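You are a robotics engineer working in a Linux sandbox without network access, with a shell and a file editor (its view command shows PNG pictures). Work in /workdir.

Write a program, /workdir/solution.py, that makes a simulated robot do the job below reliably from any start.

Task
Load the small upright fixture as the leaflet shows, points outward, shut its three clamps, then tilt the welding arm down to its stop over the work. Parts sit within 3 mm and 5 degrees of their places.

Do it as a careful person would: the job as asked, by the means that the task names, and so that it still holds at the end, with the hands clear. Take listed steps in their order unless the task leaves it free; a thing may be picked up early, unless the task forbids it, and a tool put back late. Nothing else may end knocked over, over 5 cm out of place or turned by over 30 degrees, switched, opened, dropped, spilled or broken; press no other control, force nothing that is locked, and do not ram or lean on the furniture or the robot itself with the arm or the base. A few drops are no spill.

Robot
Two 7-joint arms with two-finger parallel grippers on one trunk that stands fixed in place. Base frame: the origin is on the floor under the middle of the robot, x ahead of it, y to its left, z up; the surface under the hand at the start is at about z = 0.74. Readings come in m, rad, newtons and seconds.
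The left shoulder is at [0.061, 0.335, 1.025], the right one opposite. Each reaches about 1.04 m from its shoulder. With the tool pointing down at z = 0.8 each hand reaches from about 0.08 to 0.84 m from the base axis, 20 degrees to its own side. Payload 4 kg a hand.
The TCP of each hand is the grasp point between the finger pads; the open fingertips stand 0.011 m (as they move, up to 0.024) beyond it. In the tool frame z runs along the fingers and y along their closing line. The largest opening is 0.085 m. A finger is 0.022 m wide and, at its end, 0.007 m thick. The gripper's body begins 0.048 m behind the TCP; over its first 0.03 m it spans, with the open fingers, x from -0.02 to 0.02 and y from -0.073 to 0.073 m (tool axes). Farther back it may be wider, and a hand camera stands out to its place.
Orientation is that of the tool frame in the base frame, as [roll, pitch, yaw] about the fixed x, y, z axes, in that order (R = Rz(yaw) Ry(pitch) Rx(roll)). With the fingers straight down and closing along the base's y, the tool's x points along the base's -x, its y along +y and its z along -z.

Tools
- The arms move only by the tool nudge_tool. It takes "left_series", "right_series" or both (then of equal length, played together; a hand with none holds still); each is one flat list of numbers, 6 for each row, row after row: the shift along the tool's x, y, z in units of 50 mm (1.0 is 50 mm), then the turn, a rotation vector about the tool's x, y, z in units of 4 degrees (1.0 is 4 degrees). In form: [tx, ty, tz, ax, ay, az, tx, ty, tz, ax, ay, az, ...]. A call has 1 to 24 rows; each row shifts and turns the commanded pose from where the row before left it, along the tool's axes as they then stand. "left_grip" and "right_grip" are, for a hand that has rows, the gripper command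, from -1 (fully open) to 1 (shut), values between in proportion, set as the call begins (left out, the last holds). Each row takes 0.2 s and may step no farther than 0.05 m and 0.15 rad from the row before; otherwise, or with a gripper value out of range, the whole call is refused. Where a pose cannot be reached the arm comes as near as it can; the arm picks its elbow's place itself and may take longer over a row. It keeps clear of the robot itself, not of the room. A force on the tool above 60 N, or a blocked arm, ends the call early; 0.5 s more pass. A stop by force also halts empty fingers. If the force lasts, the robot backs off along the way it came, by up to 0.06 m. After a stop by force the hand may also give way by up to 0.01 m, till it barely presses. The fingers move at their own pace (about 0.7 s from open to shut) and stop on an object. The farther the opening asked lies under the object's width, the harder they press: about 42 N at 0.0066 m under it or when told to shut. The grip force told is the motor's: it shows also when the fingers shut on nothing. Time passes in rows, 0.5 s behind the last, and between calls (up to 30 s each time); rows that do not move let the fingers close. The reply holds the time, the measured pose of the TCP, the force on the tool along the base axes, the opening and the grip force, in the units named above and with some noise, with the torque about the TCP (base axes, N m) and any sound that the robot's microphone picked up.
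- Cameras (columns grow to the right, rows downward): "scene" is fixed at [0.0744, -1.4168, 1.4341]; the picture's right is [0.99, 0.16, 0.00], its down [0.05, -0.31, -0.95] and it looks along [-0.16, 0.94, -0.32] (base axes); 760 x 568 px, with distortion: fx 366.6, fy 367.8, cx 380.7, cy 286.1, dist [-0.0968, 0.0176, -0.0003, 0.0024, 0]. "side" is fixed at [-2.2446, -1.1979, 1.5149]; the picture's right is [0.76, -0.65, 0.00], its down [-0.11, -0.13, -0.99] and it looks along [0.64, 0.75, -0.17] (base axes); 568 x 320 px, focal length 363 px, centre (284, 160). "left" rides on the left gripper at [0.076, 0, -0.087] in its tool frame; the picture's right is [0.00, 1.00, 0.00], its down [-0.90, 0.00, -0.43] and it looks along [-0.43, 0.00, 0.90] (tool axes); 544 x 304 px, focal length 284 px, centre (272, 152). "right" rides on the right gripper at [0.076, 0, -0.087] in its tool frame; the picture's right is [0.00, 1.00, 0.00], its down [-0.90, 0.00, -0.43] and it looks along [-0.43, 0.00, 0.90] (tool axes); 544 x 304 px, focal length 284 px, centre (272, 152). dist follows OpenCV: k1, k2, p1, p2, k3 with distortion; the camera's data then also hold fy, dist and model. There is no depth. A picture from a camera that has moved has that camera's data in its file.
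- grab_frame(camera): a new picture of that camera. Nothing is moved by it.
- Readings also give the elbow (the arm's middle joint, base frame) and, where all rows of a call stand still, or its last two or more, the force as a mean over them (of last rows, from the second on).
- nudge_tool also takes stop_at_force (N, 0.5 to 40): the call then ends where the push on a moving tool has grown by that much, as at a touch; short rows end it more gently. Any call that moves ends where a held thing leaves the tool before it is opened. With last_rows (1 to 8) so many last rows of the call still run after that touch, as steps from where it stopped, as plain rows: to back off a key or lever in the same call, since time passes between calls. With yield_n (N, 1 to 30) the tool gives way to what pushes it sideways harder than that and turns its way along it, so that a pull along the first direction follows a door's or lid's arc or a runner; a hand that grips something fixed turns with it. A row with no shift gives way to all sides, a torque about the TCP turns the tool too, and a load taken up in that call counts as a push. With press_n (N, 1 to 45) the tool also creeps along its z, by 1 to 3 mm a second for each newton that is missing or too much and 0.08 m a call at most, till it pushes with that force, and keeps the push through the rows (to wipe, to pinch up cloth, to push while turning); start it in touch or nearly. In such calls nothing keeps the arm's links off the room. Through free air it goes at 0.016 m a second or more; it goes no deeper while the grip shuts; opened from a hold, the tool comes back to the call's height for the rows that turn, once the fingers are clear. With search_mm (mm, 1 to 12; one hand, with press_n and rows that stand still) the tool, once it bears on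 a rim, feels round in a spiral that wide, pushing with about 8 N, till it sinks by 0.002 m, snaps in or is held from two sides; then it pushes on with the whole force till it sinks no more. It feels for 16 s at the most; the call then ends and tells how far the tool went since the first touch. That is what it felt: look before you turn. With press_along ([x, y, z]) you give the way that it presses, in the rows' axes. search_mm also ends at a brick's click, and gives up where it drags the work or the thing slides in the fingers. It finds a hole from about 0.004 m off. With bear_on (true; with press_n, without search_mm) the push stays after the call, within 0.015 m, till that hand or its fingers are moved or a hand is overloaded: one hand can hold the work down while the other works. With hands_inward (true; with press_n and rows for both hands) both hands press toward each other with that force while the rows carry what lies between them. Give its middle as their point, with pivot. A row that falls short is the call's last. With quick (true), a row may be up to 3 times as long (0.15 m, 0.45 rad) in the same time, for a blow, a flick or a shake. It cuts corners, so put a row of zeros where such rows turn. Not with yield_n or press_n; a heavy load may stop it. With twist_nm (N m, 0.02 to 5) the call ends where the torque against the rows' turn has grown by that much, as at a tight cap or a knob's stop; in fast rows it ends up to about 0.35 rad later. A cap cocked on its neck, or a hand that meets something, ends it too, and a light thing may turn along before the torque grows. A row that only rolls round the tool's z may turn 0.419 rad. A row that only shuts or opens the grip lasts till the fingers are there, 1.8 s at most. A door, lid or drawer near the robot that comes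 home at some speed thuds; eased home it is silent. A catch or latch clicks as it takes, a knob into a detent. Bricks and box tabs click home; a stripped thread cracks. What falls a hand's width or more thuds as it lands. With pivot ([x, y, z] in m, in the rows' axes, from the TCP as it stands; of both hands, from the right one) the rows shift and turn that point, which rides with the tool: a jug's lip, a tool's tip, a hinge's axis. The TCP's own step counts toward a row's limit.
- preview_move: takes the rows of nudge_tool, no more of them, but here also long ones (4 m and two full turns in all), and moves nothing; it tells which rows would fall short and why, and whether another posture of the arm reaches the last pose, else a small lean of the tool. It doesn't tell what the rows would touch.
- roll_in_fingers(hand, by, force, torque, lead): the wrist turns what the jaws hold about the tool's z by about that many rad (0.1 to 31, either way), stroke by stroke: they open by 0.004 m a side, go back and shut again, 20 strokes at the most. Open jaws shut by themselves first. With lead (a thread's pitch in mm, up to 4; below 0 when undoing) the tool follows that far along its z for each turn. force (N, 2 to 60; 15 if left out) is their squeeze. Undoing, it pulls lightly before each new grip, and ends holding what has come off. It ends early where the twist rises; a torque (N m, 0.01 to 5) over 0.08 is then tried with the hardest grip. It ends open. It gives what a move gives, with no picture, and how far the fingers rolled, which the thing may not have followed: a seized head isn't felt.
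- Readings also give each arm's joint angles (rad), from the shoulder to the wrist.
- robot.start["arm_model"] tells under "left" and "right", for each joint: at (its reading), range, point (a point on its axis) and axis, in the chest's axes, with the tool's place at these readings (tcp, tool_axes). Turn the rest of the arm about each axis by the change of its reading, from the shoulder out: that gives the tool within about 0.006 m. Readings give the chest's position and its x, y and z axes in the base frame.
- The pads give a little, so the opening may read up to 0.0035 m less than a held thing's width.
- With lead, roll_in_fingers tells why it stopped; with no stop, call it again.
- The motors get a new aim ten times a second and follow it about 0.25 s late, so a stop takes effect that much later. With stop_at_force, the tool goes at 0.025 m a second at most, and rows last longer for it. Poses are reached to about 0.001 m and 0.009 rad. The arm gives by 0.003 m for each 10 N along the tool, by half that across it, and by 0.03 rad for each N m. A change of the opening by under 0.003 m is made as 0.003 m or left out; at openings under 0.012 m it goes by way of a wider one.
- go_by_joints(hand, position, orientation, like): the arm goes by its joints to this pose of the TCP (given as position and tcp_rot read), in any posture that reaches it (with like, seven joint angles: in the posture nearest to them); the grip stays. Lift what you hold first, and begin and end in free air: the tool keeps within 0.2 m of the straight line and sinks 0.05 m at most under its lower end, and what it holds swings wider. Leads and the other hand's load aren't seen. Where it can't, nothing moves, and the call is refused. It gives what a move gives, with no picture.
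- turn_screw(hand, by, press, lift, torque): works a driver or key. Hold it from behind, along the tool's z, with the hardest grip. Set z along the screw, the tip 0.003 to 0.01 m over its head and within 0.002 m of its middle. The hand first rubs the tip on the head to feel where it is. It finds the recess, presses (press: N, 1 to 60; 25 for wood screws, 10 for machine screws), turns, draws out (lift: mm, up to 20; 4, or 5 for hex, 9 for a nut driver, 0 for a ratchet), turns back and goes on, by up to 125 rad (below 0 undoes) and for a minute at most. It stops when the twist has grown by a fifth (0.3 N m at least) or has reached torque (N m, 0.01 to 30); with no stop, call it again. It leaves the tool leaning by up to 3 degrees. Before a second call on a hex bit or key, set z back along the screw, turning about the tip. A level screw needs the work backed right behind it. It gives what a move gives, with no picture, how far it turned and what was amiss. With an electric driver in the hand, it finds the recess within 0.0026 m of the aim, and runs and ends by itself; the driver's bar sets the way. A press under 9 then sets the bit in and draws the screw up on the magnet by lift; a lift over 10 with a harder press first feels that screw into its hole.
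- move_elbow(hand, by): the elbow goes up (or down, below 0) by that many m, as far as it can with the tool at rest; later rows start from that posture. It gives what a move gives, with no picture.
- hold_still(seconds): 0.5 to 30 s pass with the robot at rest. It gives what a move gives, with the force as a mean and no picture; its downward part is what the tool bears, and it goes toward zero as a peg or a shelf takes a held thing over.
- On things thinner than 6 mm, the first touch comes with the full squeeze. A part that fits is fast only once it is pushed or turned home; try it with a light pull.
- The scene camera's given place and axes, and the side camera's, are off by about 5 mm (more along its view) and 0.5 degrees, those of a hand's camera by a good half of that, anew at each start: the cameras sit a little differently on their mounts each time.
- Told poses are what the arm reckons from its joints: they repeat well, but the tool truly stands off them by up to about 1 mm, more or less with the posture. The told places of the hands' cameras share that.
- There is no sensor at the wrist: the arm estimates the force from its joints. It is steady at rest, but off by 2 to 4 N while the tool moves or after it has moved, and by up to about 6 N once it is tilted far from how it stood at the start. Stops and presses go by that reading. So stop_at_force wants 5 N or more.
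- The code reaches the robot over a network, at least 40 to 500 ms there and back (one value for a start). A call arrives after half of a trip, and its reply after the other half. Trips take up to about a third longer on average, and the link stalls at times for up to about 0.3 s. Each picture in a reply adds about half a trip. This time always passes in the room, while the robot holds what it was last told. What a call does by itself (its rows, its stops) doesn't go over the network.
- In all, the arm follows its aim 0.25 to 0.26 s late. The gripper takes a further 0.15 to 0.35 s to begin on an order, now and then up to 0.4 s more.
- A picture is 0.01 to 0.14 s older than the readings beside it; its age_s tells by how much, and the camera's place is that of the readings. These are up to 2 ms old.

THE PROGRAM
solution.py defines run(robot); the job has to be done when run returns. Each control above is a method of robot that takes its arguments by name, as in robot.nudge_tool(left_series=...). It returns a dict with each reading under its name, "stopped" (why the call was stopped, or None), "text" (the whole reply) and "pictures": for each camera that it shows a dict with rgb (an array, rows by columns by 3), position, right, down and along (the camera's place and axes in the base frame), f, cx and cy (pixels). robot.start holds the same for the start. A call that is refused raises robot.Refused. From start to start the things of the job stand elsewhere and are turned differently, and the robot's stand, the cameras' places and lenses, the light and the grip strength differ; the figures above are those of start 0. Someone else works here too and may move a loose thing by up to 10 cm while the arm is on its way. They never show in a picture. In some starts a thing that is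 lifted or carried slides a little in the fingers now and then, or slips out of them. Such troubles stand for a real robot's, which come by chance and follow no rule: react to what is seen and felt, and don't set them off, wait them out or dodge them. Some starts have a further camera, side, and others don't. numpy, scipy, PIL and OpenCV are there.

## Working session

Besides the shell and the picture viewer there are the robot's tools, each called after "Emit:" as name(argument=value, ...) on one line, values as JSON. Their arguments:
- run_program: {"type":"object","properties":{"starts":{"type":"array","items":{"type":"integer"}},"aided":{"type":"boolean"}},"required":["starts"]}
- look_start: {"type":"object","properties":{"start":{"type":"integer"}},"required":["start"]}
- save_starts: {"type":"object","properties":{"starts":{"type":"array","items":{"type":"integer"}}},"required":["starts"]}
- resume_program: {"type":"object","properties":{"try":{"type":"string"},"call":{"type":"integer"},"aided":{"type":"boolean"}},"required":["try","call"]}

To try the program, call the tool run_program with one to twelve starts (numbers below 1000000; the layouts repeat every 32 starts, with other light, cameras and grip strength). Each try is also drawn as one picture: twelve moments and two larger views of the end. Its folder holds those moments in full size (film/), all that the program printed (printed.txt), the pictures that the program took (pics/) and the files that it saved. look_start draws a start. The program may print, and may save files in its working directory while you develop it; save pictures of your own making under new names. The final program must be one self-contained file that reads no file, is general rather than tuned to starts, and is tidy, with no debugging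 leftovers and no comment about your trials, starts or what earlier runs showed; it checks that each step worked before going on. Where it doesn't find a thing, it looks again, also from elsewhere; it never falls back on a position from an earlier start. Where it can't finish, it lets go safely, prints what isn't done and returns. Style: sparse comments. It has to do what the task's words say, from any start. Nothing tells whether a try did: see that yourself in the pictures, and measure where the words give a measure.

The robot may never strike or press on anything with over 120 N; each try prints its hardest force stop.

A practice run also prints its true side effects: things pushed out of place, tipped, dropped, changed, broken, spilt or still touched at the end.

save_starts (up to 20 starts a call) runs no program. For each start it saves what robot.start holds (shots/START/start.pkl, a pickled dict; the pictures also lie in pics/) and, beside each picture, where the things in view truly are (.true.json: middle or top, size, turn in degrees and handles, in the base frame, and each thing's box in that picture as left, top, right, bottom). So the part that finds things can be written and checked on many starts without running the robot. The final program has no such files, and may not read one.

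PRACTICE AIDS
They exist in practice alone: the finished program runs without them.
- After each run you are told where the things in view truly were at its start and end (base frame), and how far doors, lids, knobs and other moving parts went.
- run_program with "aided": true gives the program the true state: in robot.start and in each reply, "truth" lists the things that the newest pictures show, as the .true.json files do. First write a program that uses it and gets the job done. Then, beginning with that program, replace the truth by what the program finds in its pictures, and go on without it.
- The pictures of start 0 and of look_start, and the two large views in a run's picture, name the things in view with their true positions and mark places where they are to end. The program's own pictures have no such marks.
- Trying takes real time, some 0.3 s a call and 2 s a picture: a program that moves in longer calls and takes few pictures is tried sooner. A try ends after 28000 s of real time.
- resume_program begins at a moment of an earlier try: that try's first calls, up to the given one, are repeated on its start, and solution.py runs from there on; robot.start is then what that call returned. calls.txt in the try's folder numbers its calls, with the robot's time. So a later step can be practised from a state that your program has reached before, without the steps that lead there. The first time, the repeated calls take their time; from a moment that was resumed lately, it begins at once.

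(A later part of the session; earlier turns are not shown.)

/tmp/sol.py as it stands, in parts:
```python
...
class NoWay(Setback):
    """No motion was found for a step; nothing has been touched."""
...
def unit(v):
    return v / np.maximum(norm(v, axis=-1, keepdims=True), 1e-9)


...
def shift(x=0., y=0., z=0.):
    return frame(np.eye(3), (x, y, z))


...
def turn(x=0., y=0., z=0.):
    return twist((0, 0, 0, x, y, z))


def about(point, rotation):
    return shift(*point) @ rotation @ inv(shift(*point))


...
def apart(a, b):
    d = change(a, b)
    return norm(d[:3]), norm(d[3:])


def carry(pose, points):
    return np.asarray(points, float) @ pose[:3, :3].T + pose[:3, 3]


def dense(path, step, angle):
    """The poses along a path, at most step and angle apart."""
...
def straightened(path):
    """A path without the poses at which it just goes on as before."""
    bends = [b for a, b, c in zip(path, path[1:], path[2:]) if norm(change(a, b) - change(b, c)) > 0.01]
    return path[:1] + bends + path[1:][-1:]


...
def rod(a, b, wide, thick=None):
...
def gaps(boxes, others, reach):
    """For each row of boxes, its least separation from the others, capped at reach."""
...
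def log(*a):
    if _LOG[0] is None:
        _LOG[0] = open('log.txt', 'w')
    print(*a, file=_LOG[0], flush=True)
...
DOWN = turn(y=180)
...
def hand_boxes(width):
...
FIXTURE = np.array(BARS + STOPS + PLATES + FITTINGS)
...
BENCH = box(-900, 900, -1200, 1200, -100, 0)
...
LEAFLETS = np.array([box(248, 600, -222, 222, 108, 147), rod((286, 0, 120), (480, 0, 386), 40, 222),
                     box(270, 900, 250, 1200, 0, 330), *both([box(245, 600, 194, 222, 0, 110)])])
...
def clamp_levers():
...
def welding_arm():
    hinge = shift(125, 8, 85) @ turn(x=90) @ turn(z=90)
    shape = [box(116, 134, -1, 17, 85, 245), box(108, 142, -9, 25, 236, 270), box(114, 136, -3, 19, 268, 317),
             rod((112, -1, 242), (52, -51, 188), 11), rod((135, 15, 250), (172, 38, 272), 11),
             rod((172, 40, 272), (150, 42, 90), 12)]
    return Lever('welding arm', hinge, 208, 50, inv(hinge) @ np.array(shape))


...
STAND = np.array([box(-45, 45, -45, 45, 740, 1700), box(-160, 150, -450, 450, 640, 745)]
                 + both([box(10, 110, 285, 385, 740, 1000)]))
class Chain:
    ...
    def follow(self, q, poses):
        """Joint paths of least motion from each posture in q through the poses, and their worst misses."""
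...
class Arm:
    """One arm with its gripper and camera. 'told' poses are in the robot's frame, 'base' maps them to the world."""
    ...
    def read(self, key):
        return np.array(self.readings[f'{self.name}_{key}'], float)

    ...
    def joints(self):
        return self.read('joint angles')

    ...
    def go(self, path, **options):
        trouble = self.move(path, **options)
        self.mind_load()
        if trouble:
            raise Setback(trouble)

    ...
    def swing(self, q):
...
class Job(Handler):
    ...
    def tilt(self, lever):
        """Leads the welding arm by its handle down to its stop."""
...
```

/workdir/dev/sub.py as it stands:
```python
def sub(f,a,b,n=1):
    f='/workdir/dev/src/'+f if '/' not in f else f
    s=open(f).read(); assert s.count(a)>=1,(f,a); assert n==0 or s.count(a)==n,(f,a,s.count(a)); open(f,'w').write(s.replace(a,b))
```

View /workdir/start0/pics/000_right.png

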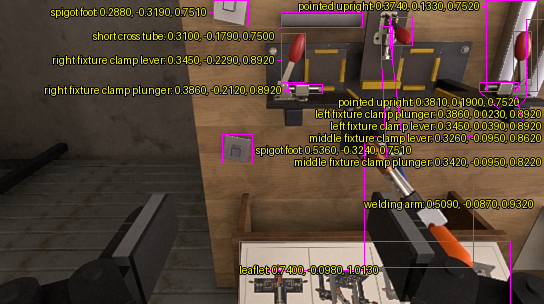

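View /workdir/start0/pics/000_scene.png

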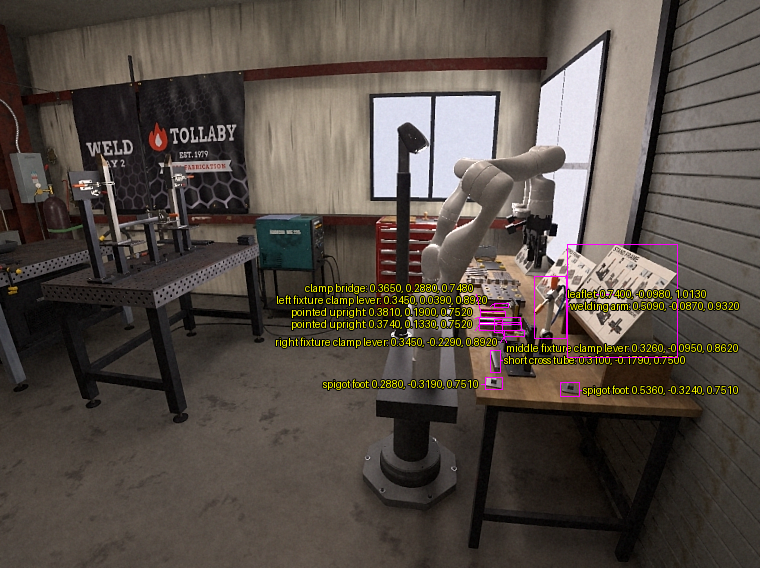

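```bash
cd /workdir; cp -r dev/src dev/src_v1; cat > dev/src/50_plan.py <<'EOF'
# ---------------------------------------------------------------- getting about

RING = [(150, -240), (-10, -240), (-130, -210), (-130, -90), (-130, 90), (-130, 210), (-10, 240), (150, 240)]
Route = namedtuple('Route', 'cost strain poses')


class Lattice:
    """Stations between two tool poses: a point of the tool (x, y, z), its spin about an axis and its share of the tilt."""

    def __init__(self, start, goal, point, axis):
        self.point, self.axis, self.axes = point, np.array(axis, float), Rotation.from_matrix(start[:3, :3])
        whole = Rotation.from_matrix(goal[:3, :3]) * self.axes.inv()
        *vector, scalar = whole.as_quat(canonical=True)
        spin = 2 * np.degrees(np.arctan2(self.axis @ vector, scalar))
        self.tilt = (whole * Rotation.from_rotvec(-spin * self.axis, degrees=True)).as_rotvec(degrees=True)
        self.turns = [(spin, 1)] + [(spin - 360 * np.sign(spin), 1)] * bool(abs(spin) > 40)
        a, self.goal = tuple(carry(start, point)), tuple(carry(goal, point))
        self.start, self.lean = (*a, 0, 0), norm(self.tilt)
        self.places = {a[:2], self.goal[:2], *RING, *((min(x, p[0]), p[1]) for p in (a, self.goal) for x in (-85, -130))}
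        low = min(a[2], self.goal[2])
        self.levels = {a[2], self.goal[2], *(low + z for z in (25, 55, 100, 160, 240, 320, 400) if low + z < 520)}

    def next_to(self, here):
        points = [(*p, here[2]) for p in self.places] + [(*here[:2], z) for z in self.levels] + [self.goal]
        return {point + turned for point in points for turned in [here[3:]] + self.turns * (not here[4])} - {here}

    def length(self, a, b):
        return math.hypot(math.dist(a[:3], b[:3]), 2 * (b[3] - a[3]), 2 * self.lean * (b[4] - a[4]))

    def left(self, here):
        return self.length(here, self.goal + (here[3:] if here[4] else self.turns[0]))

    def poses(self, a, b, step, angle):
        count = max(math.dist(a[:3], b[:3]) / step, math.hypot(b[3] - a[3], self.lean * (b[4] - a[4])) / angle)
        x = np.linspace(a, b, 2 + int(count))
        axes = (Rotation.from_rotvec(x[:, 4:] * self.tilt, degrees=True)
                * Rotation.from_rotvec(x[:, 3:4] * self.axis, degrees=True) * self.axes).as_matrix()
        poses = np.tile(np.eye(4), (len(x), 1, 1))
        poses[:, :3, :3], poses[:, :3, 3] = axes, x[:, :3] - axes @ self.point
        return poses


class Cell:
    """The two arms and what is in their way. One arm works at a time, the other waits at its side."""

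    def __init__(self, robot):
        readings = dict(robot.start)
        self.robot = robot
        self.arms = [Arm(robot, name, readings) for name in ('right', 'left')]
        self.clamps, self.welder = clamp_levers(), welding_arm()
        self.parts, self.clutter = [], np.zeros((0, 4, 4))
        self.random = np.random.default_rng(0)

    def other(self, arm):
        return self.arms[arm is self.arms[0]]

    def things(self, but=()):
        held = [arm.load for arm in self.arms]
        movable = [t for t in (*self.clamps, self.welder, *self.parts) if t not in but and t not in held]
        return np.concatenate([FIXTURE] + [thing.boxes() for thing in movable])

    def obstacles(self, but=()):
        return np.concatenate([self.things(but), LEAFLETS, self.clutter, [BENCH]])

    def surroundings(self, arm, planning=False, but=()):
        """The obstacles, the stand and, unless it is yet to make way, the other arm."""
        boxes, other = [self.obstacles(but), arm.base @ STAND], self.other(arm)
        if other.parked or not planning:
            tools, links = other.links(other.joints[None])
            boxes += [links[0], tools[0] @ other.boxes()]
        return np.concatenate(boxes)

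    @staticmethod
    def strain(arm, q, poses, obstacles):
        """How awkward it is to follow dense poses from each posture in q (infinite if impossible), and the last postures."""
        paths, miss = arm.chain.follow(q, inv(arm.base) @ poses)
        margin = arm.chain.margin(paths).min(1)
        bend, flex = paths[..., 3].min(1), np.abs(paths[..., 5]).min(1)
        jerk = np.abs(np.diff(paths, axis=1, prepend=q[:, None])).max((1, 2))
        cost = 6 * np.maximum(0, 0.35 - margin) + 4 * np.maximum(0, 0.6 - bend) + 2 * np.maximum(0, 0.3 - flex)
        cost[(miss > 0.004) | (margin < 0.05) | (bend < 0.3) | (jerk > 0.6)] = np.inf
        able = np.flatnonzero(np.isfinite(cost))
        if len(able):
            links = arm.links(paths[able, ::-2].reshape(-1, 7))[1].reshape(len(able), -1, 2, 4, 4)
            gap, droop = gaps(links, obstacles, 50), unit(links[:, :, 1, :3, 2])[..., 2].max(1)
            cost[able] += np.where(gap < 10, np.inf, (50 - gap) / 40 + np.maximum(0, droop - 0.3))
        return cost, paths[:, -1]

    @staticmethod
    def in_reach(arm, poses):
        span = arm.chain.span(inv(arm.base) @ poses)
        return (255 < span.min() and span.max() < 727
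                and gaps(poses[:, None] @ hand_boxes(40), arm.base @ STAND, 15).min() >= 14)

    def postures(self, arm, path, planning=False):
        """Postures from which the arm can follow a path, the best first, with their costs."""
        poses = dense(path, 45, 10)
        q = arm.chain.postures(inv(arm.base) @ poses[0]) if self.in_reach(arm, poses) else ()
        if not len(q):
            return []
        cost = self.strain(arm, q, poses, self.surroundings(arm, planning))[0] + 0.08 * np.abs(q - arm.joints).sum(1)
        cost += 0.6 * (np.abs(q[:, [0, 2]]) > 1.8).any(1) + 0.2 * np.abs(q[:, 2])
        return [(cost[k], q[k]) for k in np.argsort(cost) if np.isfinite(cost[k])]

    def route(self, arm, q, start, path, part=None, hold=None, planning=False):
        """The best way from a pose, held in one of the postures q, to a path that the arm can then follow.
        A part is carried low, over the bare bench and away from its brink, in case it should fall."""
        loaded, obstacles, things = part is not None, self.surroundings(arm, planning, [part]), self.obstacles([part])[:-1]
        if loaded:
            boxes = np.concatenate([hand_boxes(round(part.kind.width)), hold @ part.kind.boxes])
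            lattice = Lattice(start, path[0], carry(hold, part.kind.middle), (0, 0, 1))
        else:
            boxes, lattice = arm.boxes(), Lattice(start, path[0], np.zeros(3), start[:3, 2])
        least = min(4, gaps(np.array([start, path[0]])[:, None] @ boxes, obstacles, 9).min() - 1)

        def hazard(a, b):
            coarse = lattice.poses(a, b, 45, 10)
            if gaps(coarse[:, None] @ boxes, obstacles, least + 1).min() < least or not self.in_reach(arm, coarse):
                return np.inf
            poses = lattice.poses(a, b, 10, 3)
            swept = poses[:, None] @ boxes
            gap, low = gaps(swept, obstacles, 22), (swept[..., 2, 3] - np.abs(swept[..., 2, :3]).sum(2)).min(1)
            rate = 10 * (1 - gap / 22) ** 2 + np.maximum(0, 36 - low) / 3 * (a[:2] != b[:2])
            if loaded:
                middles = poses @ (*lattice.point, 1)
                under = gaps(rod(middles[:, :3], middles[:, :3] * (1, 1, 0), 25), things, 20)
                rate += low / 60 + (20 - under.clip(0)) / 10 + np.maximum(0, 70 - brink(middles)).clip(0, 100) / 15
            return np.inf if gap.min() < least else rate.mean()

        order, reached, checks = itertools.count(), set(), 0
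        heap = [(0, next(order), 0, [lattice.start], q, np.zeros(len(q)), 'reached')]
        while heap and checks < 500:
            total, _, cost, way, q, strain, stage = heapq.heappop(heap)
            here, steps = way[-1], []
            if stage == 'done':
                legs = [lattice.poses(a, b, 9999, 20)[1:] for a, b in zip(way, way[1:])]
                return Route(total, strain.min(), [start, *np.concatenate(legs)])
            if here in reached:
                continue
            if stage == 'guessed':
                checks += 1
                cost += lattice.length(*way[-2:]) * (1 + hazard(*way[-2:])) / 400 + 0.05
                if np.isfinite(cost):
                    more, q = self.strain(arm, q, lattice.poses(*way[-2:], 45, 10)[1:], obstacles)
                    steps = [(0, way, q, np.maximum(strain, more), 'reached')]
            elif here[:3] == lattice.goal and here[4]:
                reached.add(here)
                ahead, q = self.strain(arm, q, dense(path, 45, 10), obstacles)
                cost, steps = cost + strain.min() / 2, [(0, way, q, ahead, 'done')]
            else:
                reached.add(here)
                for there in lattice.next_to(here) - reached:
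                    guess = (lattice.length(here, there) * (1 + loaded * here[2] / 100) + (2 + loaded) * lattice.left(there)) / 400
                    heapq.heappush(heap, (cost + guess + strain.min(), next(order), cost, way + [there], q, strain, 'guessed'))
            for _, way, q, strain, stage in steps:
                able = np.isfinite(strain)
                if able.any():
                    total = cost + strain.min() + (2 + loaded) * lattice.left(here) / 400
                    heapq.heappush(heap, (total, next(order), cost, way, q[able], strain[able], stage))
        return None

    def drive(self, arm, poses):
        """Follows some poses, feeling its way wherever they run close to something."""
        obstacles, near = (self.obstacles()[:-1], 10) if arm.load is None else (self.obstacles(), 14)
        legs = [(b, gaps(dense([a, b], 10, 3)[:, None] @ arm.boxes(), obstacles, 15).min() < near)
                for a, b in zip(poses, poses[1:]) if max(apart(a, b)) > 0.1]
        for tight, group in itertools.groupby(legs, key=lambda leg: leg[1]):
            path = [pose for pose, _ in group]
            if tight:
                arm.go(path, step=10, touch=16)
            else:
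                arm.go(path, step=32 if arm.load is None else 20)

    def travel(self, arm, path):
        """Brings the tool to the start of a path, in a posture that can follow it."""
        self.park(self.other(arm))
        self.arrive(arm, path)

    def arrive(self, arm, path):
        postures = self.postures(arm, path) if arm.load is None else []
        route = (postures or arm.load) and self.route(arm, arm.joints[None], arm.tool, path, arm.load, arm.hold)
        log('   route', route and (round(route.cost, 2), round(route.strain, 2), len(route.poses)), postures and round(postures[0][0], 2))  # DEV
        if postures and (not route or route.strain > postures[0][0] + 1) and self.change_posture(arm, path, postures):
            return
        if not route:
            raise NoWay('no way to the next pose')
        self.drive(arm, route.poses)

    def exits(self, arm, q, pose, obstacles):
        """Ways from a pose, held in posture q, out into free air, and the postures at their ends; short ones first."""
        boxes = arm.boxes()
        least = min(4, gaps((pose @ boxes)[None], obstacles, 9)[0] - 1)
        margin = min(0.05, arm.chain.margin(q) - 0.02)
        links = min(10, gaps(arm.links(q[None])[1], obstacles, 15)[0] - 3)
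        heap, seen, found = [(0, 0, 0, [pose], q)], set(), []
        while heap and len(seen) < 900:
            _, _, cost, way, q = heapq.heappop(heap)
            here = way[-1]
            if gaps((here @ boxes)[None], obstacles, 30)[0] >= 29 and all(apart(here, end)[0] > 70 for end in found):
                found.append(here)
                yield straightened(way), q
            steps = [shift(*d) for d in (*np.eye(3) * 25, *np.eye(3)[:2] * -25, here[:3, 2] * -25)]
            if here[2, 2] > -0.97:
                steps.append(about(here[:3, 3], turn(*10 * unit(np.cross(here[:3, 2], (0, 0, -1))))))
            for step in steps:
                poses = dense([here, step @ here], 7, 2.6)[1:]
                key = (*(poses[-1, :3, 3] / 15).round(), round(20 * poses[-1, 2, 2]))
                gap = gaps(poses[:, None] @ boxes, obstacles, 30) if key not in seen else None
                if gap is None or gap.min() < least or not self.in_reach(arm, poses[-1:]):
                    continue
                seen.add(key)
                path, miss = arm.chain.follow(q[None], inv(arm.base) @ poses[1::2])
                end = path[:, -1]
                if miss[0] < 0.004 and arm.chain.margin(end)[0] > margin and gaps(arm.links(end)[1], obstacles, 15)[0] > links:
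                    total = cost + 1 + 2 * np.mean((1 - gap / 30) ** 3)
                    heapq.heappush(heap, (total + (30 - gap[-1]) / 8, len(seen), total, way + [poses[-1]], end[0]))

    def change_posture(self, arm, path, postures):
        """Goes out into free air, swings the joints over to near the start of the path and comes in to it."""
        obstacles = self.surroundings(arm)
        ways_out = list(itertools.islice(self.exits(arm, arm.joints, arm.tool, obstacles), 3))
        for _, posture in postures[:5]:
            for way_in, goal in itertools.islice(self.exits(arm, posture, path[0], obstacles), 2):
                for way_out, q in ways_out:
                    stops = self.joint_path(arm, q, goal, obstacles)
                    if stops is not None:
                        self.drive(arm, way_out)
                        for stop in stops:
                            arm.swing(stop)
                        self.drive(arm, way_in[::-1])
                        return True
        return False

    def joint_path(self, arm, start, goal, obstacles):
        """Stops along a free way in joint space: two random trees grow toward each other, then corners are cut."""
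        def line(a, b, step):
            return np.linspace(a, b, 2 + int((np.abs(b - a) * (1, 1, 1, 1, 1, 1, 0.4)).max() / step))

        def clearance(q):
            tools, links = arm.links(q)
            ahead = 100 + (inv(arm.base) @ tools)[:, 0, 3]
            refused = np.min([np.full(len(q), 45.), *(60 * norm(q - bad, axis=1) for bad in arm.refused)], 0)
            return np.min([gaps(tools[:, None] @ arm.boxes(), obstacles, 45), gaps(links, obstacles, 20) + 20, ahead, refused], 0)

        ends = np.array([start, goal])
        at_ends = np.maximum(clearance(ends) - 6, (-99, 10))

        def free(a, b):
            for q in (line(a, b, 0.3), line(a, b, 0.04)):
                needed = (at_ends + 30 * norm(q[:, None] - ends, axis=2)).min(1).clip(None, 35)
                if (clearance(q) < needed).any():
                    return False
            return True

        def split(a, b):
            points = arm.links(np.linspace(a, b, 7))[0][:, :3, 3]
            bow = norm(points - np.linspace(points[0], points[-1], 7), axis=1).max()
            return [b] if bow < 35 and len(line(a, b, 0.9)) < 3 else split(a, (a + b) / 2) + split((a + b) / 2, b)

        trees, stops = [[[start]], [[goal]]], [start, goal] if free(start, goal) else None
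        for attempt in range(160 if stops is None and free(goal, goal) else 0):
            grown, other = trees[attempt % 2], trees[1 - attempt % 2]
            aim = start + self.random.random() * (goal - start) + self.random.normal(0, 0.25 + attempt / 200, 7)
            aim = np.clip(aim, arm.chain.range[:, 0] + 0.15, arm.chain.range[:, 1] - 0.15)
            branch = min(grown, key=lambda b: norm(b[-1] - aim))
            q = branch[-1] + (aim - branch[-1]) * min(1, 1.2 / norm(aim - branch[-1]))
            if free(branch[-1], q):
                grown.append(branch + [q])
                facing = min(other, key=lambda b: norm(b[-1] - q))
                if free(q, facing[-1]):
                    stops = (grown[-1] + facing[::-1])[::1 - 2 * (attempt % 2)]
                    break
        if stops is None:
            return None
        path = [start]
        while len(stops) > 1:
            stops = stops[next(k for k in range(len(stops) - 1, 0, -1) if k == 1 or free(stops[0], stops[k])):]
            path += split(path[-1], stops[0])
        return path[1:]

    def park(self, arm):
        if not arm.parked:
            self.arrive(arm, [arm.base @ shift(230, arm.side * 680, 1200) @ turn(z=arm.side * 35) @ DOWN])
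            arm.parked = True
EOF
python - <<'EOF'
import sys; sys.path.insert(0,'dev')
from sub import sub
print(open('dev/sub.py').read())
EOF
grep -n "go_by" runs/010_start5/log.txt | tail -12 | cut -c1-200; grep -n "refused" runs/010*/log.txt | cut -c1-200 | head -20
```

```text
def sub(f,a,b,n=1):
    f='/workdir/dev/src/'+f if '/' not in f else f
    s=open(f).read(); assert s.count(a)>=1,(f,a); assert n==0 or s.count(a)==n,(f,a,s.count(a)); open(f,'w').write(s.replace(a,b))

520:   #301 t=645 cpu=38 go_by {'hand': 'left'} -> [-179.3  -34.   385.3] [1.7 9.3 8.4] w=25.2 F=[ 1.9 -0.8 -4.5]  LOAD [  0.4   0.6 -25.   -0.7   7. ] 
521:   #302 t=648 cpu=38 go_by {'hand': 'left'} -> [-201.2   23.4  391.5] [ 4.9 -1.2 62.7] w=25.2 F=[-0.3 -1.8 -2.8]  LOAD [  1.1   4.8 -24.   -0.7   6. ] 
522:   #303 t=651 cpu=38 go_by {'hand': 'left'} -> [-199.4   98.   418.1] [  8.3   2.2 126.2] w=25.2 F=[-1.1 -0.4 -2.7]  LOAD [ -2.9  -0.2 -24.6  -0.5   8. ] 
523:   #304 t=655 cpu=38 go_by {'hand': 'left'} -> [-80.3  72.  254.3] [  0.1   4.9 179.9] w=25.2 F=[-0.2 -2.  -2.3]  LOAD [ -0.8  -0.1 -24.8  -0.1   2. ] 
1184:   #686 t=1374 cpu=70 go_by {'hand': 'left'} -> [-59.4 176.  829.6] [  62.5   35.9 -142.8] w=24.7 F=[-1.4 -0.2 -3.9]  LOAD [ 49.8 -66.3 -56.8 139.   54. ] 
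1185:   #687 t=1377 cpu=70 go_by {'hand': 'left'} -> [-148.8   76.5 1041.5] [ 110.4   12.7 -144.4] w=24.7 F=[-0.8 -0.1 -3. ]  LOAD [  21.6  -95.1   21.9 -143.9  102. ] 
1186:   #688 t=1380 cpu=70 go_by {'hand': 'left'} -> [-134.2  190.5 1161.5] [ 146.3  -26.2 -157.8] w=24.7 F=[-0.9  0.9 -1.7]  LOAD [ 26.  -47.9  82.2 -66.  149. ] 
1187:   #689 t=1384 cpu=70 go_by {'hand': 'left'} -> [ -20.8  291.  1033.3] [-157.5  -67.6  156.7] w=24.7 F=[-2.3  1.3 -2.3]  LOAD [ 57.5   8.6  92.2   5.9 100. ] 
1188:   #690 t=1387 cpu=70 go_by {'hand': 'left'} -> [-48.2 254.1 757.6] [-35.6 -51.6  39.5] w=24.7 F=[-1.8 -0.1 -1.7]  LOAD [147.6  38.5  37.3 -37.5  21. ] 
1189:   #691 t=1389 cpu=70 go_by {'hand': 'left'} -> [  3.4 107.  358.9] [ -0.1 -12.5   0.2] w=24.7 F=[-1.2  0.  -2.9]  LOAD [132.4  -1.3 -75.7  -0.   44. ] 
1204:   #704 t=1436 cpu=75 go_by {'hand': 'left'} -> [-281.5  408.9  360.5] [ 14.9 -20.2  13.1] w=24.7 F=[-0.5 -1.6 -2. ]  LOAD [120.3  51.4 -48.7 -10.9  27. ] 
1205:   #705 t=1439 cpu=75 go_by {'hand': 'left'} -> [-50.8 404.5 591.5] [  7.9 -74.4   9.4] w=24.7 F=[-1.6  0.2 -2.6]  LOAD [115.5  30.1  75.3  43.3  29. ] 
runs/010_start5/log.txt:138:SETBACK go_by_joints was refused: it found no way there; nothing moved
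runs/010_start5/log.txt:140:SETBACK go_by_joints was refused: it found no way there; nothing moved
runs/010_start5/log.txt:142:SETBACK go_by_joints was refused: it found no way there; nothing moved
runs/010_start5/log.txt:144:SETBACK go_by_joints was refused: it found no way there; nothing moved
runs/010_start5/log.txt:146:SETBACK go_by_joints was refused: it found no way there; nothing moved
runs/010_start5/log.txt:220:SETBACK go_by_joints was refused: it found no way there; nothing moved
runs/010_start5/log.txt:224:SETBACK go_by_joints was refused: it found no way there; nothing moved
runs/010_start5/log.txt:226:SETBACK go_by_joints was refused: it found no way there; nothing moved
```

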